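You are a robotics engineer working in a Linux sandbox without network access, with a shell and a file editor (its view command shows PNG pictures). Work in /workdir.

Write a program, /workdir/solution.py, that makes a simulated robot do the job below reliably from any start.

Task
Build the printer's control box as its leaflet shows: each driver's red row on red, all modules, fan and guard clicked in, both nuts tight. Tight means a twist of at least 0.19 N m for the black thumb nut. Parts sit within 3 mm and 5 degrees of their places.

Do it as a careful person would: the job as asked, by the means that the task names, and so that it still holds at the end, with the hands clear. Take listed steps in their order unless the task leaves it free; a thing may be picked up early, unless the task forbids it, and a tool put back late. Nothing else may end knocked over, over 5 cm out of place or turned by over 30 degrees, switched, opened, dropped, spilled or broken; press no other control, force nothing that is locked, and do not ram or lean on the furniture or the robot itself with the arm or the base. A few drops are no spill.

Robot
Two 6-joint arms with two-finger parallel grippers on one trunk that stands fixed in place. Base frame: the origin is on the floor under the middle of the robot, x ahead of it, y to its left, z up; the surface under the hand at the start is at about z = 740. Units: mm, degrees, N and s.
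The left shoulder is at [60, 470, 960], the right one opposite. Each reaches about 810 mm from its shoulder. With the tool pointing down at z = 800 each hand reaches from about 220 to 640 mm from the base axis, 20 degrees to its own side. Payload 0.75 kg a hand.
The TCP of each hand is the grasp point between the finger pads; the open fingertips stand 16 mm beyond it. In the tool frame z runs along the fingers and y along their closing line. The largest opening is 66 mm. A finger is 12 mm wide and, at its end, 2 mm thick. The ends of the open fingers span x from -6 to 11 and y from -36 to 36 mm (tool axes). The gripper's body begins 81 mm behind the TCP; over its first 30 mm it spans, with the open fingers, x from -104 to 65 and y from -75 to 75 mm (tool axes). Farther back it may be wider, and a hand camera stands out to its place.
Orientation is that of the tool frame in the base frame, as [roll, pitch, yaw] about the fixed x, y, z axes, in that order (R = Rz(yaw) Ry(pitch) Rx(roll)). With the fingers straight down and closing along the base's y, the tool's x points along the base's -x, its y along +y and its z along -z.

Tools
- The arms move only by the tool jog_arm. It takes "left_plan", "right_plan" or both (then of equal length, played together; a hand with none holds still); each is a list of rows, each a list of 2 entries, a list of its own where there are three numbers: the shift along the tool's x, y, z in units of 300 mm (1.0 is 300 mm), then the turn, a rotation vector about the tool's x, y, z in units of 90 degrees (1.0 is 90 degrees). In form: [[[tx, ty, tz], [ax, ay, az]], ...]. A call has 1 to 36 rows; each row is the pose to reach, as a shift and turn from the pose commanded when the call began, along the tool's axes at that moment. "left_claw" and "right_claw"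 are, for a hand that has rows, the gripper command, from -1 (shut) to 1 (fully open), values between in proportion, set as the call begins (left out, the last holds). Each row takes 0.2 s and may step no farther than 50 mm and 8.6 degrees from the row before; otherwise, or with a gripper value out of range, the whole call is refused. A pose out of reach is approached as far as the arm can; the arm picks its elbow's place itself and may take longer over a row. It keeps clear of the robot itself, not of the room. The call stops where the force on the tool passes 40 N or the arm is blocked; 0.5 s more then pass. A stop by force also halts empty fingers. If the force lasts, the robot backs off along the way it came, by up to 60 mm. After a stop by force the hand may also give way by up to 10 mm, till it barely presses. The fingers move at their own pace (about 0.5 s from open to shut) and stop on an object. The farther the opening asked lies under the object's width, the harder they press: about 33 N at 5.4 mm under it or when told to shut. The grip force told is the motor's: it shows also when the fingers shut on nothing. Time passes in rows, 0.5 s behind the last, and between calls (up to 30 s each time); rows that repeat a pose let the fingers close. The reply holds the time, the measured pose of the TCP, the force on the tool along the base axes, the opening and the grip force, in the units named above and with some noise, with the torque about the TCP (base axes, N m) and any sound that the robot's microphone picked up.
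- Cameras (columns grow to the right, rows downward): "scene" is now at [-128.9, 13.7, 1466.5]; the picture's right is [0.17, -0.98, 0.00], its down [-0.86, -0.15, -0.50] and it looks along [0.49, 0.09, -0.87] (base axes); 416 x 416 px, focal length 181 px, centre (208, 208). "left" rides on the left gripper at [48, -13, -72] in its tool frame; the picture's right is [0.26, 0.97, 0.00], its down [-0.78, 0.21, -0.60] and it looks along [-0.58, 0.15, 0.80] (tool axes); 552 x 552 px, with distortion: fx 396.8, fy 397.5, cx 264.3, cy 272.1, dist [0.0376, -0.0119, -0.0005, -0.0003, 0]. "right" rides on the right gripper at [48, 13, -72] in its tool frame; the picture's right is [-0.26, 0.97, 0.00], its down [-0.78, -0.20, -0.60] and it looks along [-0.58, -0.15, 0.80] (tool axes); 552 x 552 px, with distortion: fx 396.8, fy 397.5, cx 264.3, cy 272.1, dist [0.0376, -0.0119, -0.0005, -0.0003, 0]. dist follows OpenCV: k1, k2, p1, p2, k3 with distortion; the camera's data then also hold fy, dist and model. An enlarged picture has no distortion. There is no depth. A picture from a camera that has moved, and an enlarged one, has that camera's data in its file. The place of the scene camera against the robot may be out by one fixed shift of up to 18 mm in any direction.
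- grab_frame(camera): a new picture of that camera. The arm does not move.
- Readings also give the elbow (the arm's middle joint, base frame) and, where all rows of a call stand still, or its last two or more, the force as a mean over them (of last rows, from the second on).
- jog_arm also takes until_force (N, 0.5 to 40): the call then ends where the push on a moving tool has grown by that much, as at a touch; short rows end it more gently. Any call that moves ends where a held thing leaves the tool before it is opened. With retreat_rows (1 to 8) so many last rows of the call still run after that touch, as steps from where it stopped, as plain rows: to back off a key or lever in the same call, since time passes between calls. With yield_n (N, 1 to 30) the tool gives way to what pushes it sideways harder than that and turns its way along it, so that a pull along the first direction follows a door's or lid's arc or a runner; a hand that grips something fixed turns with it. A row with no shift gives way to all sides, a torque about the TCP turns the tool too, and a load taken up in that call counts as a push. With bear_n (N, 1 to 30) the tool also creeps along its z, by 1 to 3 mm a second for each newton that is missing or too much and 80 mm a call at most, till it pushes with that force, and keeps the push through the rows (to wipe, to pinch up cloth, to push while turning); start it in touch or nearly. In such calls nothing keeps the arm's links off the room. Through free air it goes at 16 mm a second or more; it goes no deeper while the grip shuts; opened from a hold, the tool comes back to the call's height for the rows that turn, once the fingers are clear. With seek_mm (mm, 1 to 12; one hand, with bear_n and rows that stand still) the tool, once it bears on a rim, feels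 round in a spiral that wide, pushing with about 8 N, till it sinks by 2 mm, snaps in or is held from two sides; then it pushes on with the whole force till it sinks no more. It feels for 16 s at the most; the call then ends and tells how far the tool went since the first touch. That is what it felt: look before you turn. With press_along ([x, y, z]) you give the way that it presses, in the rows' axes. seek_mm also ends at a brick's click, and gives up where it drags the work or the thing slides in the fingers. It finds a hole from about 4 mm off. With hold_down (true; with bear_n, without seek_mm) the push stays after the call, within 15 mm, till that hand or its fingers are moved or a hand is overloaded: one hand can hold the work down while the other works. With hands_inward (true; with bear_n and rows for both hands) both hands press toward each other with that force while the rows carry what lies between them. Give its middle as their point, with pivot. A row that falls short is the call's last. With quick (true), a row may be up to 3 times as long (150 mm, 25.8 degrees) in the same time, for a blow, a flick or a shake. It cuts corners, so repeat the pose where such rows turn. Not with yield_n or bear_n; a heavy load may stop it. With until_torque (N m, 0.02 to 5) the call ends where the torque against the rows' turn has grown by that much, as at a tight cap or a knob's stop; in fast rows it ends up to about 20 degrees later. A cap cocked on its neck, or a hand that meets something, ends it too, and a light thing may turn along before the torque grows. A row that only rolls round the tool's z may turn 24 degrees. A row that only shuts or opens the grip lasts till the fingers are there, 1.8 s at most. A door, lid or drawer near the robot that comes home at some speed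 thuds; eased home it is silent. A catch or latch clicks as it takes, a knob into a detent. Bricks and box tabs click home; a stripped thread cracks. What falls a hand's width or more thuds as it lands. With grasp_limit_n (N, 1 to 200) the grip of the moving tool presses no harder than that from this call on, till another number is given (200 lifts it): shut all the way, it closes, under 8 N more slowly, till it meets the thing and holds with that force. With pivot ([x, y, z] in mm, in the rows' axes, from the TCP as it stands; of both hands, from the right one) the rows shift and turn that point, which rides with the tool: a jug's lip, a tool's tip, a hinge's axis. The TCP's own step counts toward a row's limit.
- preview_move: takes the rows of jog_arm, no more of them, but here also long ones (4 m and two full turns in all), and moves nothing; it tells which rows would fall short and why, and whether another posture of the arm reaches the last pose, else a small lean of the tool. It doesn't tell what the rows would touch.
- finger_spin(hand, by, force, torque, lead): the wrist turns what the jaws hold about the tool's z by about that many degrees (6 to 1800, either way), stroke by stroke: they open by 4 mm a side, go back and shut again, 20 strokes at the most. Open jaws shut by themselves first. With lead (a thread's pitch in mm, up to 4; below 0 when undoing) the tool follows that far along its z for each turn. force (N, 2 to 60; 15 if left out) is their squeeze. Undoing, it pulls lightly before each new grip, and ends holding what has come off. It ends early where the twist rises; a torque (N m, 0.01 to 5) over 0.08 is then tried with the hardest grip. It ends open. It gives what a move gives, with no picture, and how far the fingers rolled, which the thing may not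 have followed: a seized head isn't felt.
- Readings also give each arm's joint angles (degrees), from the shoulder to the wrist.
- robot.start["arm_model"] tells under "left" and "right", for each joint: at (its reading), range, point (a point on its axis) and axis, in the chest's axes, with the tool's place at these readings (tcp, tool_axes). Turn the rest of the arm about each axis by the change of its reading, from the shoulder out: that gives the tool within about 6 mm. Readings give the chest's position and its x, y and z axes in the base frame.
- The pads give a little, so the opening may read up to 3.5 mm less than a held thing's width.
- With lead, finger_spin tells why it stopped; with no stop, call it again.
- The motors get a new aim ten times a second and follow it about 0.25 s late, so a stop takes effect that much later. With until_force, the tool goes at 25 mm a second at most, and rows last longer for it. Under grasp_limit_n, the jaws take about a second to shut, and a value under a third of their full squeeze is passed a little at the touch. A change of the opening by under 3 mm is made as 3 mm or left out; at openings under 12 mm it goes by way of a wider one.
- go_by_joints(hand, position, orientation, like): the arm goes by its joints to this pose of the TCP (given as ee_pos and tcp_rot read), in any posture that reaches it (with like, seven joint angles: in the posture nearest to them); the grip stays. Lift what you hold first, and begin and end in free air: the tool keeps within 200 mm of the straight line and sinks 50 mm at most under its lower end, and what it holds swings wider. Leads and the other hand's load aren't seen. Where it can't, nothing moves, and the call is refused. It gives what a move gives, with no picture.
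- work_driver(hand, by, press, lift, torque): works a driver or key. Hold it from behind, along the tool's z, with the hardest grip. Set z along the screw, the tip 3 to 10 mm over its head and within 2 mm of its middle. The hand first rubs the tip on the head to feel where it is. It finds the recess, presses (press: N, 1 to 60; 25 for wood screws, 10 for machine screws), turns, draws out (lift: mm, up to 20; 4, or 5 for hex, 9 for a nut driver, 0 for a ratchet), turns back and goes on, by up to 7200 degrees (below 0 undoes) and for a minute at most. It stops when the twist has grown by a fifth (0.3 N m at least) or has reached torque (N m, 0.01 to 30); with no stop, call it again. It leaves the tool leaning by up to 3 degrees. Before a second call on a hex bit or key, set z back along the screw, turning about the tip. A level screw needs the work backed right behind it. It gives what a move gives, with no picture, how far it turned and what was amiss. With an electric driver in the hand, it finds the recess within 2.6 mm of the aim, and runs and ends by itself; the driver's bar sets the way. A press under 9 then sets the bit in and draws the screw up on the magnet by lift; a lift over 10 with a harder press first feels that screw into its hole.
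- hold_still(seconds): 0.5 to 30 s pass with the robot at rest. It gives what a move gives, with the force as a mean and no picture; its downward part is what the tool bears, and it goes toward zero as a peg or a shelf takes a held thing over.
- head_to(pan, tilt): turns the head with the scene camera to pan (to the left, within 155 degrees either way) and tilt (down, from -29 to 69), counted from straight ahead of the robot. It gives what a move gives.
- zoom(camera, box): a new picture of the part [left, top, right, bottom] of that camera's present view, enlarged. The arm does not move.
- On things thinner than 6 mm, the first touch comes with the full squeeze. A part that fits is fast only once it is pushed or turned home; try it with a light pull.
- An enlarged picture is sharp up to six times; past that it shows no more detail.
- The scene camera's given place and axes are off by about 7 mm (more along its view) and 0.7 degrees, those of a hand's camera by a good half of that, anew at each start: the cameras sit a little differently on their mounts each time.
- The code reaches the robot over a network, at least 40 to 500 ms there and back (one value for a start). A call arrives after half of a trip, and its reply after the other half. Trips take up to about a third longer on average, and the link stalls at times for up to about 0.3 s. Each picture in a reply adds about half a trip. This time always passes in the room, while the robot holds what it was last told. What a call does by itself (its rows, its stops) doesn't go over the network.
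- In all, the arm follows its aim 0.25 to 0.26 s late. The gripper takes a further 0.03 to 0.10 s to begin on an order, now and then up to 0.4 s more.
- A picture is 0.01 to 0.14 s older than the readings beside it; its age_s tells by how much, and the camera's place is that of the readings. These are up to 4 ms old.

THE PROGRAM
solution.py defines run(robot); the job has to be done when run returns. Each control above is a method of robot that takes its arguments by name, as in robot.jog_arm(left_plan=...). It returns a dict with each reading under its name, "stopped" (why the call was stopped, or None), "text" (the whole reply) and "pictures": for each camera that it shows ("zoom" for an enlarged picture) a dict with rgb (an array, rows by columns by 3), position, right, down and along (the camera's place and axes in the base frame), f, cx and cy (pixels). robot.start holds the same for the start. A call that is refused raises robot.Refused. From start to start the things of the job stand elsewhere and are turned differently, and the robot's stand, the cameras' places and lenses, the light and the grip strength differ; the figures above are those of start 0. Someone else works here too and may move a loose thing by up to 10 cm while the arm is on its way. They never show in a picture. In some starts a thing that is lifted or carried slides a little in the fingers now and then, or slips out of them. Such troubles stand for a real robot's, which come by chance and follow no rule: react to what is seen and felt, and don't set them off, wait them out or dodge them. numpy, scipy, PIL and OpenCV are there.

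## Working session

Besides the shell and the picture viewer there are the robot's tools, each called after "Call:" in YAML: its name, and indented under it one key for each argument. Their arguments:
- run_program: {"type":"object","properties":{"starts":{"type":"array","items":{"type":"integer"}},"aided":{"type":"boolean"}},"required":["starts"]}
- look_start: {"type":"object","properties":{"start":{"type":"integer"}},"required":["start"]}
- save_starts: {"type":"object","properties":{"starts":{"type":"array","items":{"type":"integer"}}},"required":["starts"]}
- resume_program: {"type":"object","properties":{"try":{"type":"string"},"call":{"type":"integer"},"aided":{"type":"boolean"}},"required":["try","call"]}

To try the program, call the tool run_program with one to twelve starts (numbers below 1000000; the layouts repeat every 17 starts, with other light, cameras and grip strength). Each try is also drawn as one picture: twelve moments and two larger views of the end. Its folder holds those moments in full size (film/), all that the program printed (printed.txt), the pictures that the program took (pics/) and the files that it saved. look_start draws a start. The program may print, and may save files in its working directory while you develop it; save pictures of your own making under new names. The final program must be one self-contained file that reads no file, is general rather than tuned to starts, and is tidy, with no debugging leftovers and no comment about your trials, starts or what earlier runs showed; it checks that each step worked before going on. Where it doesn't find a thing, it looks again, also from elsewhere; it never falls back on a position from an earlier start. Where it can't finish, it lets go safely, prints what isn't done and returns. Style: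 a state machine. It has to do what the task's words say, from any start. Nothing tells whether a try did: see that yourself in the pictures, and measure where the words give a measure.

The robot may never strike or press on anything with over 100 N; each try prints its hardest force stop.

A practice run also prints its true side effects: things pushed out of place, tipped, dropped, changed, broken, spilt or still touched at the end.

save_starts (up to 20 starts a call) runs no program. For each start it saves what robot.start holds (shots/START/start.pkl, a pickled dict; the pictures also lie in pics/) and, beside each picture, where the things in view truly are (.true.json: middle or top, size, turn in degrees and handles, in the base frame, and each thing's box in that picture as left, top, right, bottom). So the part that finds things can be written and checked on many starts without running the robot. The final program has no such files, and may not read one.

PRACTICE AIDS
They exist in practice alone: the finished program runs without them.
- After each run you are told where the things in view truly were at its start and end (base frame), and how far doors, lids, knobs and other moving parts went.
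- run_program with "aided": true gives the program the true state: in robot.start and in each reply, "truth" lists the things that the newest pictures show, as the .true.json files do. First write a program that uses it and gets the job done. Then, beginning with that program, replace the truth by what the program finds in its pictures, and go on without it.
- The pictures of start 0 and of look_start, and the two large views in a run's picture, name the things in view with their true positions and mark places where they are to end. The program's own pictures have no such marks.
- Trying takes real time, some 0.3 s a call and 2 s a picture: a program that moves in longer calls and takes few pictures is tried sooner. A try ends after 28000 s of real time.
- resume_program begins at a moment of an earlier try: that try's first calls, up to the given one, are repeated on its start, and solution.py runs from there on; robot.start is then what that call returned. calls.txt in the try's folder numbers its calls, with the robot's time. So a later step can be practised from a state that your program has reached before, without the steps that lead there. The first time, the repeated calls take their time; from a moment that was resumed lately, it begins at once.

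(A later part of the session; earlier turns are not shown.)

```bash
cd /workdir && cat src/j_job.py | head -520
```

```text
# ---------------------------------------------------------------- the job: each state returns the next one

STROKE, TIGHT = 150.0, 0.36


class Job(Bench):

    def __init__(self, robot):
        super().__init__(robot)
        self.part, self.arm, self.place, self.take = self.board, self.left, None, self.grasp
        self.visits, self.searches = collections.Counter(), collections.Counter()
        self.blind, self.quitting = False, False

    def advance(self, state):
        """Run one state, and give the next."""
        self.visits[self.part, state] += 1
        try:
            if self.visits[self.part, state] > 24 and not self.quitting:
                raise Hopeless(f'the {self.part.name} has had too many tries')
            return state()
        except (Trouble, self.robot.Refused) as trouble:
            print(f'{self.part.name}: {trouble}')
            if self.quitting:
                return self.report if state == self.finish else self.finish
            return self.begin if state == self.begin else self.recover
        except Hopeless as reason:
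            print(f'Giving up: {reason}.')
            return self.finish if self.quitting else self.give_up

    def begin(self):
        for arm in self.arms:
            arm.go_home()
        self.robot.head_to(pan=0, tilt=48)
        self.survey([self.hood, self.holder, self.plate, self.board, self.strip, self.fan, self.guard, *self.nuts])
        self.calibrate()
        return self.choose

    def choose(self):
        """Take up the leaflet's next part, and settle how to handle it."""
        if self.quitting or self.guard.fitted:
            return self.finish
        part = self.part = next(part for part in self.parts if not part.fitted)
        self.level()
        for planner, self.take, self.opening in ((self.plan_fit, self.grasp, part.opening), (self.plan_stage, self.grasp, part.opening),
                                                 (self.plan_fetch, self.fetch, 66), (self.plan_rake, self.rake, part.straddle)):
            way = planner(part)
            if way is not NO_WAY:
                break
        else:
            raise Hopeless(f'the {part.name} is out of reach')
        _, self.arm, self.grip, self.place, self.turn = way
        self.misses, self.failures, self.blind, self.arm.clicked = 0, 0, False, False
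        self.park(self.right if self.arm is self.left else self.left)
        return self.preview if part in self.wide and self.place is part.place else self.approach

    def preview(self):
        """Measure the seat of a wide part now, since the part will hide it."""
        arm = self.arm
        seat = self.part.place.pose
        self.travel(arm, arm.vantage(raised(seat @ spin(self.turn) @ self.grip, 30), seat[:3, 3]), claw=66)
        self.missing = self.plate
        return self.approach if self.look(arm.picture(), self.plate, 10) else self.search

    def approach(self):
        """Bring the open fingers over the part."""
        arm, part = self.arm, self.part
        sight = self.missing = part if part.base in (None, self.rest) else part.base
        depth, planned, guessed = part.top - part.floor, part.pose, not part.root.measured
        self.travel(arm, arm.vantage(raised(part.pose @ self.grip, depth), part.pose[:3, 3]), claw=self.opening)
        if not self.look(arm.picture(), sight, 20):
            return self.search
        if norm(between(planned, part.pose)[:2]) > 12 or guessed and arm.spare(part.pose @ self.grip) < 10:
            return self.choose
        arm.hover(raised(part.pose @ self.grip, depth - 8))
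        if not self.look(arm.picture(), sight, 3):
            return self.search
        return self.take

    def close_on(self):
        """Come down round the part, and shut the fingers."""
        arm, part = self.arm, self.part
        target, depth = part.pose @ self.grip, part.top - part.floor
        for height, side in ((depth + 3, 9), (depth / 2, 4), (0, 0)):
            arm.slide(arm.miss(raised(arm.slant(target, side), height - side), TIP))
        arm.rest(claw=0)

    def fetch(self):
        """Drag a part nearer that lies too far off for a good grip."""
        arm, part = self.arm, self.part
        self.close_on()
        if arm.gap > part.width / 2:
            pull = shift(*45 * unit((arm.shoulder - part.pose[:3, 3]) * (1, 1, 0)))
            arm.move(raised(pull @ arm.tool, 2), pace=6, free=False)
            part.found_at(pull @ part.pose)
            arm.rest()
        arm.claw(66)
        arm.move(raised(arm.tool, 45), pace=12)
        return self.search

    def rake(self):
        """Draw a part nearer that no grip reaches, with one finger's pad pressed on its top."""
        arm, part = self.arm, self.part
        arm.close_in(part.pose @ self.grip, TIP)
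        arm.slide(-5 * UP)
        arm.slide(32 * unit((arm.shoulder - part.pose[:3, 3]) * (1, 1, 0)))
        arm.move(raised(arm.tool, 45), pace=12)
        return self.search

    def search(self):
        """Look again for what is not where it was: with the head camera, or with the hands' if that has not helped."""
        thing = self.missing
        for arm in self.arms:
            self.park(arm)
        self.searches[thing] += 1
        if not (self.searches[thing] % 3 and self.survey([thing]) or self.hunt(thing, thing.pose[:3, 3])):
            raise Hopeless(f'the {thing.name} is nowhere to be seen')
        return self.retake if self.part.turned else self.carry if self.part.base is self.arm else self.choose

    def holding(self):
        """Whether the fingers are shut on a part that is free to be carried."""
        return self.part.base is self.arm and self.arm.gap > 2.5 and not self.part.turned

    def clear_seat(self):
        """Lift the held part off whatever it was being put on."""
        near = self.place and norm(self.proud()[:2]) < 15
        self.arm.rest()
        self.arm.move(raised(self.arm.tool, max(self.place.entry - self.proud()[2], 0) + 18 if near else 20), pace=8)

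    def recover(self):
        """Get clear after a trouble, and find out whether the part is still in the fingers."""
        arm, part = self.arm, self.part
        arm.rest()
        if self.holding():
            self.clear_seat()
            self.blind = not self.look_in_hand(arm.picture(), part)
            return self.set_down if self.blind and part not in self.modules else self.carry
        arm.claw(part.opening)
        arm.move(raised(arm.tool, 45), pace=12)
        if part.turned:
            return self.regrip
        return self.refind if part.base is arm else self.choose

    def set_down(self):
        """Put the held part down by feel, however it lies in the fingers."""
        way = NO_WAY if self.part in (*self.wide, *self.modules) else self.plan_rest(self.part)
        self.place, self.turn = (self.part.source, 0) if way is NO_WAY else (way.place, way.turn)
        self.failures, self.blind = 0, True
        return self.carry

    def refind(self):
        """Look for a part that has left the fingers."""
        part = self.part
        if not self.hunt(part.leave_at(part.pose), part.pose[:3, 3]):
            raise Hopeless(f'the {part.name} is lost')
        off = inv(part.place.pose) @ part.pose
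        if part.turned and norm(off[:2, 3]) < 4 and tilt_of(off) < 10:
            return self.regrip
        part.turned = 0.0
        if norm(off[:3, 3]) < 2.5 and tilt_of(off) < 5 and (part in (*self.sleeves, self.hood) or self.arm.clicked):
            part.put(part.place.home, part.place.seat).fitted = True
        return self.choose

    def grasp(self):
        arm, part = self.arm, self.part
        self.close_on()
        if abs(arm.gap + 1 - part.width) > 3:
            raise Trouble('the fingers did not close on it')
        held = inv(arm.tool) @ part.pose
        part.source = Place(self.holder, part.local, part.place.entry) if part.base is self.holder else Place(None, part.pose)
        part.put(arm, shift(y=-apply(held, (*part.centre, part.floor))[1]) @ held)
        part.gripped, part.likeness = part.local, 0.52
        return self.lift

    def lift(self):
        """Lift the part.  If the holder comes up with it, set both down again for a new grip."""
        arm, part = self.arm, self.part
        arm.move(raised(arm.tool, 25), pace=8)
        pic, holder = self.check(), part.source.home
        if holder is None or self.look(pic, holder, 3) or self.look(pic, holder, 12):
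            return self.carry
        self.place = part.source
        arm.move(self.place.pose @ inv(part.local), pace=6, free=False)
        arm.slide(-(self.proud()[2] + 1) * UP)
        return self.release

    def target(self):
        """The tool's pose that has the held part just over where it first meets its seat.  Each failure tries another spot."""
        aside = rot((0, 0, 137.5 * self.failures)) @ (1.1 * np.sqrt(max(self.failures - 1, 0)), 0, self.place.entry - 0.3)
        return self.place.pose @ shift(*aside) @ spin(self.turn) @ inv(self.part.local)

    def point(self):
        """Where the held part meets its seat, in the tool frame."""
        return apply(self.part.local, (0, 0, -self.place.entry * (self.part in self.modules)))

    def proud(self):
        """How far the part is from its seat, in the seat's axes."""
        return (inv(self.place.pose) @ self.part.pose)[:3, 3]

    def aside(self):
        """How far the part is beside the spot that it was aimed at."""
        return norm(self.arm.miss(self.target(), self.point())[:2])

    def askew(self):
        return tilt_of(inv(self.place.pose) @ self.part.pose)

    def awkward(self):
        """Whether the part has shifted so far in the fingers that it needs a new grip."""
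        arm, part = self.arm, self.part
        tool, shifted = raised(self.target(), -self.place.entry), tilt_of(self.grip @ part.local)
        return self.place is part.place and (arm.spare(tool) < -6 or arm.bend(tool) < 2 or shifted > (7 if part in self.wide else 25))

    def check(self):
        """Measure how the part lies in the fingers.  Gives the picture."""
        pic = self.arm.picture()
        if not (self.look_in_hand(pic, self.part) or self.blind):
            raise Trouble('it is not seen in the fingers')
        return pic

    def see_seat(self, pic, doubt):
        """Measure the seat, unless the part hides it.  Tells whether all is well."""
        home = self.place.home
        self.missing = self.plate if self.part in self.sleeves else self.hood if home is self.fan else home
        return self.part in self.wide or home is None or self.look(pic, self.missing, doubt)

    def carry(self):
        if self.awkward():
            return self.put_back
        if self.place.home is None or self.part in self.wide:
            self.travel(self.arm, self.arm.slant(self.target(), 60))
            return self.offer
        seat, home = self.place.pose[:3, 3], self.place.home.pose[:3, 3]
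        self.travel(self.arm, self.arm.vantage(self.target(), seat, (seat + home) / 2))
        return self.offer if self.see_seat(self.check(), 10) else self.search

    def put_back(self):
        """Take the part back to where it came from, for a new grip."""
        if self.part in self.sleeves:
            return self.set_down
        self.place, self.turn, self.failures = self.part.source, 0, 0
        return self.carry

    def offer(self):
        """Line the part up over its seat."""
        arm, part = self.arm, self.part
        arm.hover(self.target(), self.place.entry)
        if self.blind and not self.place.entry:
            return self.feel_down
        pic = self.check()
        if apply(inv(arm.tool), self.place.pose[:3, 3])[0] < 35 and not self.see_seat(pic, 2):
            return self.carry
        miss = arm.close_in(self.target(), self.point(), self.place.entry)
        if not self.place.entry:
            return self.lower
        if part in self.nuts:
            return self.screw
        if miss > (1.3 if part in self.snaps else 1.0) + 0.1 * self.misses:
            self.misses += 1
            return self.back_off
        return self.press if part in self.snaps and self.place is part.place else self.enter

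    def retry(self):
        self.failures, self.misses = self.failures + 1, 0
        if self.failures > 10:
            raise Hopeless(f'the {self.part.name} does not go in')
        return self.back_off

    def back_off(self):
        self.clear_seat()
        return self.put_back if self.awkward() else self.offer

    def enter(self):
        """Stir the part under a slowly growing push till its holes drop over the studs."""
        wide, entry = self.part in self.wide, self.place.entry
        for _ in range(2):
            self.arm.wiggle(3.5, self.point(), 1.1, 1.0 if wide else 0.4, 30, 26)
            if self.proud()[2] < entry - 2.5:
                self.look_in_hand(self.arm.picture(), self.part)
                seen = inv(self.place.pose) @ self.part.pose
                if seen[2, 3] + wide * STUD_X * abs(seen[2, 0]) < entry - 3.5 and self.aside() < 3.5:
                    return self.lower
            if self.askew() > 2.5 or self.aside() > 3.5:
                break
        return self.retry

    def lower(self):
        arm, part = self.arm, self.part
        while self.proud()[2] > 2.5:
            before = self.proud()[2]
            arm.slide(-min(before - 0.5, 14) * UP, 4)
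            if before - self.proud()[2] < 0.5 and arm.force[2] > 9:
                if not self.place.entry:
                    break
                return self.retry
        if self.place.entry:
            self.look_in_hand(arm.picture(), part)
            if norm(self.proud()[:2]) > 4.5 or self.askew() > 6:
                return self.retry
        if self.place is self.board.place:
            return self.pull
        arm.slide(-2.5 * UP)
        return self.release

    def feel_down(self):
        """Come down in short steps till the table takes the part."""
        arm = self.arm
        for _ in range(12):
            before = arm.tool[2, 3]
            arm.slide(arm.miss(self.target(), TIP) * (0.4, 0.4, 0) - 4 * UP, 3)
            if before - arm.tool[2, 3] < 1.5 and arm.force[2] > 7:
                break
        return self.release

    def press(self):
        """Stir the part into its socket, under a growing push, till it snaps home."""
        arm = self.arm
        arm.clicked = False
        arm.slide(-1.5 * UP)
        for force in (8, 12, 16, 20, 24, 28):
            arm.wiggle(force, self.point(), 1.2, 0.6)
            if arm.clicked:
                return self.release
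            if self.aside() > 2.6:
                break
        return self.retry

    def pull(self):
        """Pull the plate, by the board on its studs, to where both hands reach all of it."""
        arm = self.arm
        self.plate.found_at(self.board.pose @ inv(self.place.seat))
        arm.move(shift(*(self.site() - self.plate.pose)[:2, 3]) @ arm.tool, pace=10, free=False)
        self.plate.found_at(self.board.pose @ inv(self.place.seat))
        return self.release

    def screw(self):
        """Stir the nut over the tip of its stud, start it on the thread, and try it with a light pull."""
        arm = self.arm
        arm.slide(-1.0 * UP)
        arm.wiggle(4, self.point(), 1.4, 0.4, 30)
        start = arm.wound
        arm.roll(STROKE - start, 10, 0.5 * PITCH, until_torque=0.12)
        before = self.proud()[2]
        arm.move(raised(arm.tool, 7), pace=4, free=False)
        if self.proud()[2] > before + 4.3:
            return self.retry
        self.part.turned = max(arm.wound - start, 1)
        return self.regrip

    def spin_down(self):
        """Turn the nut as far as the wrist goes, and tighten it once it meets the roof."""
        arm, nut = self.arm, self.part
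        start = arm.wound - nut.turned
        if not arm.roll(STROKE - arm.wound, 10, (STROKE - arm.wound) / 250, until_torque=0.12):
            for _ in range(8):
                arm.roll(2, 1.1)
                if arm.twist > TIGHT and arm.wound - start > 3.5 * 360:
                    return self.release
                if arm.twist > 1.5 * TIGHT:
                    raise Trouble('it binds on its thread')
        nut.turned = arm.wound - start
        if nut.turned > 10 * 360:
            raise Hopeless(f'the {nut.name} does not get tight')
        return self.spin_down if arm.wound < STROKE - 30 else self.regrip

    def regrip(self):
        """Let go of the nut, and turn the wrist back."""
        arm, nut = self.arm, self.part
        arm.rest()
        arm.claw(52)
        nut.put(self.hood, raised(self.place.seat, max(THREAD - PITCH * nut.turned / 360, 0)))
        arm.roll(-STROKE - arm.wound, 22)
        self.misses = 0
        return self.retake

    def retake(self):
        """Take the nut again, with its middle on the wrist's axis."""
        arm, nut = self.arm, self.part
        grip = raised(nut.grip(arm.bearing(nut.pose[:3, 3]) + STROKE - yaw_of(nut.pose), 0), 2.5)
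        if norm(arm.miss(self.place.pose @ grip, TIP)) > 70:
            self.travel(arm, raised(self.place.pose @ grip, 60), claw=52)
        arm.hover(self.place.pose @ grip)
        pic, self.missing = arm.picture(), self.hood
        placed = self.look(pic, self.hood, 4) or self.look(pic, self.hood, 20)
        T, share = locate(pic, [(nut.shape, nut.pose)] + self.scenery(nut), 4, (2, 2, 1, 0.5, 0.5, 0.1))
        off = between(nut.pose, T)[:2]
        if share < ENOUGH or norm(off) > 3:
            return self.refind if placed else self.search
        if arm.close_in(shift(*off) @ self.place.pose @ grip, TIP) > 1.4 + 0.3 * self.misses:
            self.misses += 1
            return self.retake
        arm.rest(claw=0, lean=0.7)
        if abs(arm.gap + 1 - nut.width) > 3:
            raise Trouble('the fingers did not close on it')
        nut.put(arm, inv(arm.tool) @ T)
        return self.spin_down

    def release(self):
        """Let go, and see that the part sits where it should."""
        arm, part, place = self.arm, self.part, self.place
        clicked = arm.clicked
        arm.rest(lean=1.0 * clicked)
        if clicked and not arm.clicked:
            return self.press
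        arm.claw(part.opening)
        if place is not part.place:
            if place.home:
                part.put(place.home, place.seat)
            else:
                left = part.pose
                part.leave_at(place.pose, part.play).put(None, left).measured = True
            arm.move(raised(arm.tool, 45), pace=12)
            return self.choose
        part.put(place.home, place.seat)
        arm.move(raised(arm.tool, 30), arm.vantage(raised(arm.tool, -20), part.pose[:3, 3]), pace=15)
        if not (part in self.nuts or self.seated(arm.picture()) or self.seated(self.view(part.pose[:3, 3], 30, 200))):
            return self.refind
        part.fitted = arm.clicked == clicked
        return self.choose

    def seated(self, pic):
        """Whether the picture shows the part down on its seat."""
        part = self.part
        self.look(pic, part if part in self.wide else part.place.home, 25 if part is self.board else 6)
        T, share = locate(pic, [(part.shape, part.pose)] + self.scenery(part), 2, (0.5, 0.5, 3, 1, 1, 1))
        return share > 0.6 * ENOUGH and (inv(part.pose) @ T)[2, 3] < 3

    def give_up(self):
        self.quitting = True
        if not self.holding():
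            return self.finish
        self.clear_seat()
        return self.set_down

    def finish(self):
        """Open the hands and take them away."""
        for arm in self.arms:
            if arm.gap < self.part.opening - 3:
                arm.rest()
                arm.claw(self.part.opening)
            self.park(arm)
        return self.report

    def report(self):
        left = [part.name for part in self.parts if not part.fitted]
        print('Not done: ' + ', '.join(left) + '.' if left else 'The control box is built.')


def run(robot):
    job = Job(robot)
    state = job.begin
    while state:
        state = job.advance(state)
```

```bash
cd /workdir && cat src/h_things.py src/i_bench.py
```

```text
# ---------------------------------------------------------------- the things on the table

class Thing:
    """A rigid thing.  Its base is the thing or the arm that carries it, or None if it lies on its own."""

    def __init__(self, name, shape, swing=45):
        self.name, self.shape, self.yaws = name, shape, range(-swing, swing + 1, 15)
        self.leave_at(flat(0, 0, TABLE, -90))

    def leave_at(self, T, play=1.0):
        """Take it to lie on its own like this.  Its height and tilt may be out by play times the usual."""
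        self.stand, self.play, self.measured = shift(-T[0, 3], -T[1, 3], -TABLE) @ T, play, False
        return self.put(None, T)

    def put(self, base, local):
        self.base, self.local = base, local
        return self

    @property
    def pose(self):
        return self.local if self.base is None else self.base.pose @ self.local

    @property
    def root(self):
        return self.base.root if isinstance(self.base, Thing) else self

    @property
    def offset(self):
        """The pose on the lowest thing of its stack."""
        return np.eye(4) if self.root is self else self.base.offset @ self.local

    def found_at(self, T):
        """Move the whole stack that this thing belongs to."""
        self.root.local = T @ inv(self.offset)

    def levelled(self):
        """The pose, if the lowest thing of its stack has only slid and turned since it was left."""
        T = self.root.pose @ inv(self.root.stand)
        return flat(T[0, 3], T[1, 3], TABLE, yaw_of(T)) @ self.root.stand @ self.offset


class Place:
    """A seat on a thing, or on its own.  A part first meets it when entry mm higher, and fits it with any of the turns."""

    def __init__(self, home, seat, entry=0.0, turns=(0,)):
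        self.home, self.seat, self.entry, self.turns = home, seat, entry, turns

    @property
    def pose(self):
        return self.seat if self.home is None else self.home.pose @ self.seat


class Part(Thing):
    """A thing to be fitted."""

    def hold_by(self, floor, top, width, headings, centre=(0, 0), tip=TIP):
        """The fingers take it between floor and top, leaning toward one of the headings."""
        self.floor, self.top, self.width, self.headings, self.centre, self.tip = floor, top, width, headings, centre, tip
        self.opening, self.straddle = min(width + 14, 66), min(top - 1.5, 40)
        return self

    def belongs(self, home, seat, entry, turns=(0,)):
        self.place, self.fitted, self.turned = Place(home, shift(*seat), entry, turns), False, 0.0
        return self

    def grip(self, heading, tilt):
        """The tool's pose in the part's frame."""
        R, half = tool_axes(heading, tilt), (self.top - self.floor) / 2
        beyond = (half - 5 * np.sin(np.radians(tilt))) / np.cos(np.radians(tilt))
        if tilt > 45:
            beyond = min(beyond, 3.0)
        return pose((*self.centre, self.floor + half) + R @ (beyond * UP - self.tip), R)

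    def drift(self, local):
        """How far the gripped spot would have moved in the fingers, if the held part lay like this."""
        spot = apply(inv(self.gripped), self.tip)
        return apply(local, spot) - self.tip

    @property
    def leeway(self):
        """How far out of reach it may seem to lie, and still be worth a closer look."""
        return 3.0 if self.root.measured else 25.0


def raised(T, height):
    return shift(z=height) @ T


# ---------------------------------------------------------------- the bench: what is where, and how to get there

CRUISE, SITE_X = TABLE + 110.0, 290.0
ENOUGH = 0.35  # the share of a thing's edges that a picture has to show
SQUARE, ROUND = range(0, 360, 90), range(0, 360, 15)
# A way to handle a part: its cost, the arm, the tool's pose on the part, the place to take it to and its turn there.
Way = collections.namedtuple('Way', 'cost arm grip place turn')
NO_WAY = Way(np.inf, None, None, None, 0)


class Bench:

    def __init__(self, robot):
        self.robot = robot
        self.left, self.right = self.arms = [Arm(robot, 'left'), Arm(robot, 'right')]
        self.plate, self.holder = Thing('base plate', plate_shape()), Thing('module holder', holder_shape())
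        self.strip, self.rest = Thing('sleeve strip', strip_shape(), 90), Thing('board rest', rest_shape())
        self.board = Part('main board', board_shape()).put(self.rest, shift(z=REST_TOP + BOARD_THICKNESS))
        self.board.hold_by(3, 22, 15.9, (0, 180), CAPACITOR).belongs(self.plate, (0, 0, BOARD_TOP), STUD_TOP - BOARD_TOP + BOARD_THICKNESS)
        self.modules = [Part(m.name, m.shape, 180).put(self.holder, shift(*m.in_holder))
                        .hold_by(m.floor, m.shape.corners()[..., 2].max(), m.width, (0, 180))
                        .belongs(self.board, m.on_board, min(m.socket[2] - 1, 7)) for m in MODULES]
        self.sleeves = [Part(f'{name} sleeve', SLEEVE, 0).put(self.strip, shift(26 * side, 0, STRIP_TOP))
                        .hold_by(20, SLEEVE_LENGTH, 13.5, ROUND)
                        .belongs(self.board, (STUD_X * side, 0, 0), STUD_TOP - BOARD_TOP, ROUND)
                        for name, side in (('left', -1), ('right', 1))]
        self.hood = Part('hood', hood_shape()).hold_by(HOOD_ROOF + 1, COLLAR_TOP, 45.4, SQUARE)
        self.hood.belongs(self.plate, (0, 0, HOOD_FOOT), STUD_TOP - BOARD_TOP - SLEEVE_LENGTH)
        self.nuts = [Part(f'{name} nut', NUT, 0).hold_by(3, NUT_HEIGHT, 25.4, ROUND, tip=TIP * UP)
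                     .belongs(self.hood, (STUD_X * side, 0, HOOD_ROOF), THREAD + 2, ROUND)
                     for name, side in (('left', -1), ('right', 1))]
        self.fan = Part('fan', fan_shape()).hold_by(12.5, FAN_HEIGHT, 40, SQUARE)
        self.fan.belongs(self.hood, (0, 0, HOOD_ROOF), COLLAR_TOP - HOOD_ROOF, SQUARE)
        self.guard = Part('fan guard', guard_shape()).hold_by(1.5, GUARD_HEIGHT, 45, SQUARE)
        self.guard.belongs(self.fan, (0, 0, FAN_HEIGHT - 7), 7, SQUARE)
        self.parts = [self.board, *self.modules, *self.sleeves, self.hood, *self.nuts, self.fan, self.guard]
        self.wide, self.snaps = (self.board, self.hood), (*self.modules, self.fan, self.guard)
        self.things = [Thing('stand', stand_shape()).leave_at(shift(z=TABLE)), self.holder, self.plate, self.rest, self.strip, *self.parts]
        self.drift = np.eye(4)

    # ---- what is where

    def whole(self, thing, without=None):
        """The shape of a thing with all that it carries."""
        shape = Shape(thing.shape.variants).add(thing.shape)
        for other in self.things:
            if other.base is thing and other is not without:
                shape.add(self.whole(other, without), other.local[:3, 3])
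        return shape

    def scenery(self, without=None):
        """The shape and pose of each stack, leaving out one thing with all that it carries."""
        return [(self.whole(thing, without), thing.pose) for thing in self.things
                if thing.root is thing and thing is not without and thing.local is not None]

    def level(self):
        """Take everything to stand squarely, whatever the last pictures made of it."""
        for thing in self.things:
            if thing.base is None:
                thing.local = thing.levelled()

    def look(self, pic, thing, doubt):
        """Measure a thing that lies within doubt mm of where it is thought to be.  Tells whether it was seen."""
        spread = (doubt, doubt, *thing.root.play * np.array([1.5, 0.5, 0.5]), max(1, doubt / 4))
        T, share = locate(pic, [(self.whole(thing), thing.levelled())] + self.scenery(thing), doubt, spread)
        if share > ENOUGH:
            thing.found_at(T)
            thing.root.measured = True
        return share > ENOUGH

    def look_in_hand(self, pic, part):
        """Measure how the part lies in the fingers, where it is likelier to slide down than sideways.  Tells whether it was seen."""
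        tool = part.base.tool
        others = [(shape, inv(tool) @ T) for shape, T in self.scenery(part)]
        pic = pic.within(tool)
        T, share = locate(pic, [(part.shape, part.gripped)] + others, 2, (1.0, 0.5, 0.8, 0.7, 1.5, 1))
        if share < max(0.36, 0.85 * part.likeness):
            best = share
            for sunk, doubt in ((0, 3), (4, 3), (0, 8)):
                guess = inv(tool) @ raised(part.pose, -sunk)
                slid, likeness = locate(pic, [(part.shape, guess)] + others, doubt, (4, 0.7, 4, 2, 8, 4))
                drift = part.drift(slid)
                merit = likeness - 0.06 - 0.04 * norm(tool[:2, :3] @ drift)
                if merit > best and norm(drift / (9, 3, 9)) < 1:
                    T, share, best = slid, likeness, merit
        if share < max(0.25, 0.5 * part.likeness):
            return False
        part.local, part.likeness = T, share
        if norm(between(part.gripped, T) / (1.5, 1.5, 1.5, 2, 2, 2)) > 1:
            part.gripped = T
        return True

    def overview(self):
        data = self.robot.grab_frame(camera='scene')['pictures']['scene']
        whole = Picture(data, camera_pose(data))
        pics = []
        for x in (370, 640):
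            for y in (370, 150, -50, -250):
                (u, v), = whole.project(np.eye(4), [(x, y, TABLE + 15)])
                half = 0.2 * whole.f
                box = [int(u - half), int(v - half), int(u + half), int(v + half)]
                data = self.robot.zoom(camera='scene', box=box)['pictures']['zoom']
                pics.append(Picture(data, self.drift @ camera_pose(data)))
        return top_view(pics)

    def survey(self, things):
        """Find these things on the table with the head camera.  Tells whether all were seen."""
        view = self.overview()
        last = {thing: thing.levelled() for thing in things}
        for thing in things:
            thing.root.local, thing.root.measured = None, False
        merits = []
        for thing in things:
            for shape, T in self.scenery():
                for corners in shape.corners():
                    view.hide(T, corners, 1)
            starts = [flat(x, y, 0, yaw) @ shift(*-last[thing][:2, 3]) @ last[thing] for x, y in SPOTS for yaw in thing.yaws]
            T, merit = search(view, self.whole(thing), starts, 140)
            thing.found_at(T if merit > 0.3 else last[thing])
            merits.append(merit)
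        return min(merits) > 0.3

    def ground(self, point, without):
        """The spot on which something would land that fell from over the point."""
        high = np.r_[point[:2], TABLE + 200]
        falls = [shape.cast(apply(inv(T), high), -T[2:3, :3])[0][0] for shape, T in self.scenery(without)]
        return high - min(falls + [200]) * UP

    def view(self, point, turn, distance):
        """A picture of the point by the nearest free hand."""
        free = [arm for arm in self.arms if not any(part.base is arm for part in self.parts)]
        arm = min(free, key=lambda arm: norm(arm.shoulder - point))
        self.park(self.right if arm is self.left else self.left)
        poses = [arm.viewpoint(point, arm.bearing(point) + turn, tilt, distance) for tilt in range(0, 46, 5)]
        self.travel(arm, max(poses, key=lambda T: min(arm.spare(T), 25)), claw=66)
        return arm.picture()

    def hunt(self, thing, spot):
        """Find a thing with the hands' cameras: round the spot, and then all over the table.  Tells whether it was seen."""
        shape, last = self.whole(thing), thing.pose
        size = np.abs(shape.corners()[..., :2]).max()
        twins = [other for other in self.things if other is not thing and other.shape is thing.shape]
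        for point in [spot[:2]] + sorted(SPOTS, key=lambda point: norm(point - spot[:2])):
            point = self.ground(point, thing)
            pic = self.view(point, 0, 240 + size)
            for twin in twins:
                pic.hide(twin.pose, twin.shape.corners().reshape(-1, 3), 2)
            point[2] -= shape.corners()[..., 2].min()
            T, merit = search(pic, shape, [flat(*point, yaw_of(last) + yaw) for yaw in thing.yaws], 230, 8)
            if merit > 0.4:
                T, share = locate(self.view(T[:3, 3], 25, 170 + size), [(shape, T)], 12, (10, 10, 10, 5, 5, 5))
                if share > ENOUGH:
                    sunk = max(TABLE - apply(T, shape.corners())[..., 2].min(), 0)
                    thing.leave_at(raised(T, sunk), 4.0).measured = True
                    return True
        return False

    def calibrate(self):
        """Learn how the cameras sit on the hands, and where the hands truly are for their readings."""
        sightings = []
        rough = {thing: thing.pose for thing in (self.board, self.holder, self.plate)}
        for arm, own in ((self.left, self.board), (self.right, self.holder)):
            shots = []
            for gap in (43, 23, 66):
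                arm.claw(gap)
                shots.append((arm.shot(), arm.gap))
            arm.mount, share = fit_mount(shots, MOUNTS[arm.name])
            views = ((own, 0, 0, 300), (own, -50, 0, 260), (own, 50, 10, 260), (own, 0, 30, 240), (own, -25, -10, 210),
                     (own, 70, 0, 220), (own, -70, 15, 280), (own, 25, 20, 200),
                     (self.plate, 0, 25, 300), (self.plate, 35, 10, 260), (self.plate, -35, 15, 240))
            for k, (thing, turn, tilt, distance) in enumerate(views):
                point = thing.pose[:3, 3]
                arm.move(arm.viewpoint(point, arm.bearing(point) + turn, tilt, distance))
                doubt = 45 if sum(s[0] is arm for s in sightings) < 3 or k == 8 else 10
                T, share = locate(arm.picture(), [(self.whole(thing), thing.pose)], doubt, (30, 30, 30, 4, 4, 4))
                if share > 0.35:
                    sightings.append((arm, arm.q, thing, inv(arm.tool) @ T))
                if k in (0, 2, 7, 10):
                    for seen, T in calibrate(self.arms, sightings).items():
                        seen.found_at(T)
            self.park(arm)
        self.drift = shift(*np.mean([thing.pose[:2, 3] - T[:2, 3] for thing, T in rough.items()], axis=0))
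        for thing in (self.hood, self.strip, self.fan, self.guard, *self.nuts):
            thing.found_at(self.drift @ thing.pose)

    # ---- moving about

    def travel(self, arm, *targets, claw=None):
        """Go to the first target at a height that clears everything, and on through the others."""
        hang = max([part.floor + 10 for part in self.parts if part.base is arm] + [0])
        ends = [raised(T, max(CRUISE + hang - apply(T, TIP)[2], 0)) for T in (arm.tool, targets[0])]
        arm.move(*ends, *targets, claw=claw)
        if norm(arm.miss(targets[-1], TIP)) > 35:
            arm.move(raised(arm.tool, 60))
            arm.go_home()
            arm.move(ends[1], *targets)

    def park(self, arm):
        if norm(arm.miss(arm.home, TIP)) > 60:
            self.travel(arm, arm.home)

    def strain(self, arm, tool, hand, scenery, leeway=3.0):
        """How awkward a pose of the tool is, for the arm's reach and for the room round the hand."""
        spare, turn, bend = arm.spare(tool), abs(arm.swivel(tool)), arm.bend(tool)
        if spare < -leeway or turn > 125 or bend < 6:
            return np.inf
        points = apply(tool, hand)
        room = points[:, 2] - TABLE
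        for shape, T in scenery:
            if shape.distance(apply(inv(T), [tool[:3, 3]]))[0] < 170:
                room = np.minimum(room, shape.distance(apply(inv(T), points)))
        needed = 1 + 0.05 * np.linalg.norm(hand - TIP, axis=1)
        tight = (needed / np.maximum(room, 0.01)).max()
        return np.inf if tight > 2 else 0.3 * max(30 - spare, 0) + 2 * max(4 - spare, 0) + 0.3 * max(30 - bend, 0) + 0.03 * turn + 10 * tight ** 2

    def plan(self, part, place, steepest):
        """The cheapest way to take the part and set it down at the place."""
        best, scenery = NO_WAY, self.scenery(part)
        for arm in self.arms:
            hand = hand_points(arm.mount, part.opening)
            for tilt in range(0, steepest + 1, 3):
                if 0.3 * tilt > best.cost:
                    break
                there = {}
                for heading in part.headings:
                    grip = part.grip(heading, tilt)
                    here = self.strain(arm, part.pose @ grip, hand, scenery, part.leeway) + 0.3 * tilt
                    for turn in place.turns if here < best.cost else ():
                        key = (heading + turn) % 360
                        if key not in there:
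                            there[key] = self.strain(arm, place.pose @ spin(turn) @ grip, hand, scenery)
                        if here + there[key] < best.cost:
                            best = Way(here + there[key], arm, grip, place, turn)
        return best

    def plan_fit(self, part):
        """The cheapest way to take the part straight to its seat."""
        return self.plan(part, part.place, 0 if part in self.nuts else 45 if part in self.modules else 30)

    def clear_spots(self, part):
        """Spots on the table with room for the part and the fingers, the nearest first."""
        points = np.array([(x, y, TABLE) for x in range(270, 660, 30) for y in range(-240, 360, 30)])
        room = np.min([shape.distance(apply(inv(T), points)) for shape, T in self.scenery(part)], axis=0)
        return sorted(points[room > 45 + 1.4 * np.abs(part.shape.corners()[..., :2]).max()], key=lambda point: norm(point - part.pose[:3, 3]))

    def handy_spots(self, part):
        """Some clear spots from which the part can be taken on to its seat: a nut, by an upright hand."""
        def spare(arm, point):
            return arm.spare(pose(point, tool_axes(0)))

        def handy(points):
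            return [point for point in points if norm(point - part.pose[:3, 3]) > 25
                    and max(spare(arm, point) for arm in arms) > (15 if part in self.nuts else -30)]

        seat = part.place.pose[:3, 3]
        arms = [arm for arm in self.arms if spare(arm, seat) > min(max(spare(other, seat) for other in self.arms) - 1, 15)]
        roof = apply(self.hood.pose, [(x, y, HOOD_ROOF) for x in (-48, 48) for y in (-42, 42)])
        return handy(self.clear_spots(part))[:12:2] + handy(roof) * (part in self.nuts)

    def plan_stage(self, part):
        """The cheapest way to set the part down where it can be gripped better."""
        places = [Place(None, flat(*point, -90), 0, ROUND) for point in self.handy_spots(part) if part not in self.modules]
        return min([self.plan(part, place, 57) for place in places] + [NO_WAY], key=lambda way: way.cost)

    def plan_rest(self, part):
        """The cheapest way to set the held part down on the table."""
        arm, scenery = part.base, self.scenery(part)
        hand, grip = hand_points(arm.mount, 66)[::3], inv(part.gripped)
        ways = [Way(self.strain(arm, raised(flat(*point, turn) @ grip, 10), hand, scenery) + 0.1 * k, arm, grip, Place(None, flat(*point, 0)), turn)
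                for k, point in enumerate(self.clear_spots(part)[::3]) for turn in range(0, 360, 30)]
        return min([NO_WAY] + ways, key=lambda way: way.cost)

    def plan_fetch(self, part):
        """The cheapest rough grip, askew or on its near half, by which a far part can be dragged nearer."""
        best, scenery = NO_WAY, self.scenery(part)
        for arm in self.arms if part.base is None else ():
            hand = hand_points(arm.mount, 66)
            for swerve, share, tilt in itertools.product(range(-40, 41, 5), (0, 0.1, 0.2, 0.3), range(24, 49, 3)):
                heading = arm.bearing(part.pose[:3, 3]) - yaw_of(part.pose) + swerve
                askew = np.abs(wrap(heading - np.array(part.headings))).min()
                if share > 0.7 * np.sin(np.radians(45 - askew)):
                    continue
                grip = shift(*rot((0, 0, heading)) @ (-share * part.width, 0, 0)) @ part.grip(heading, tilt)
                cost = self.strain(arm, part.pose @ grip, hand, scenery, part.leeway) + 0.3 * (tilt + askew) + share * (15 + 1.5 * askew)
                if cost < best.cost:
                    best = Way(cost, arm, grip, None, 0)
        return best

    def plan_rake(self, part):
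        """The cheapest way to lay one finger's pad on the near rim of a far part, with the other finger down beside it."""
        best, scenery = NO_WAY, self.scenery(part)
        for arm in self.arms if part.base is None else ():
            hand, heading = hand_points(arm.mount, part.straddle), arm.bearing(part.pose[:3, 3]) - yaw_of(part.pose)
            line = [rot((0, 0, heading)) @ (-back, 0, 100) for back in range(130, 0, -1)]
            tops = [point - fall * UP for point in line for fall in part.shape.cast(point, -UP[None])[0] if fall < np.inf]
            for (inset, spot), tilt, side in itertools.product(enumerate(tops[:24]), range(39, 55, 3), (-1, 1)):
                R = tool_axes(heading, tilt) @ rot((0, 0, 60 * side))
                grip = pose(spot - R @ finger(TIP_FRONT, side, part.straddle), R)
                if inset > 2 and part.shape.distance(apply(grip, finger(BLADE[:4], -side, part.straddle))).min() > 1:
                    cost = self.strain(arm, raised(part.pose @ grip, 7), hand, scenery, part.leeway) - 5 * inset
                    if cost < best.cost:
                        best = Way(cost, arm, grip, None, 0)
        return best

    def site(self):
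        """Where the plate can be pulled to, nearly straight forward, so that both hands reach all of it."""
        start = self.plate.levelled()
        rim = lattice((-102, -74, 3), (102, 74, 3), 12)
        others = self.scenery(self.plate)

        def end(swerve):
            way = start[:3, :3] @ rot((0, 0, swerve)) @ (0, -1, 0)
            return shift(*way * (SITE_X - start[0, 3]) / way[0]) @ start

        def cost(swerve):
            steps = [nudged(start, between(start, end(swerve)) * share) @ spin(0.4 * swerve * share) for share in (0.2, 0.4, 0.6, 0.8, 1)]
            rooms = [min(shape.distance(apply(inv(there) @ T, rim)).min() for shape, there in others) for T in steps]
            return max(steps[-1][1, 3], 20) + 0.06 * swerve ** 2 + 2 * sum(max(18 - room, 0) ** 2 for room in rooms)

        return end(min(range(-15, 16, 3), key=cost))
```

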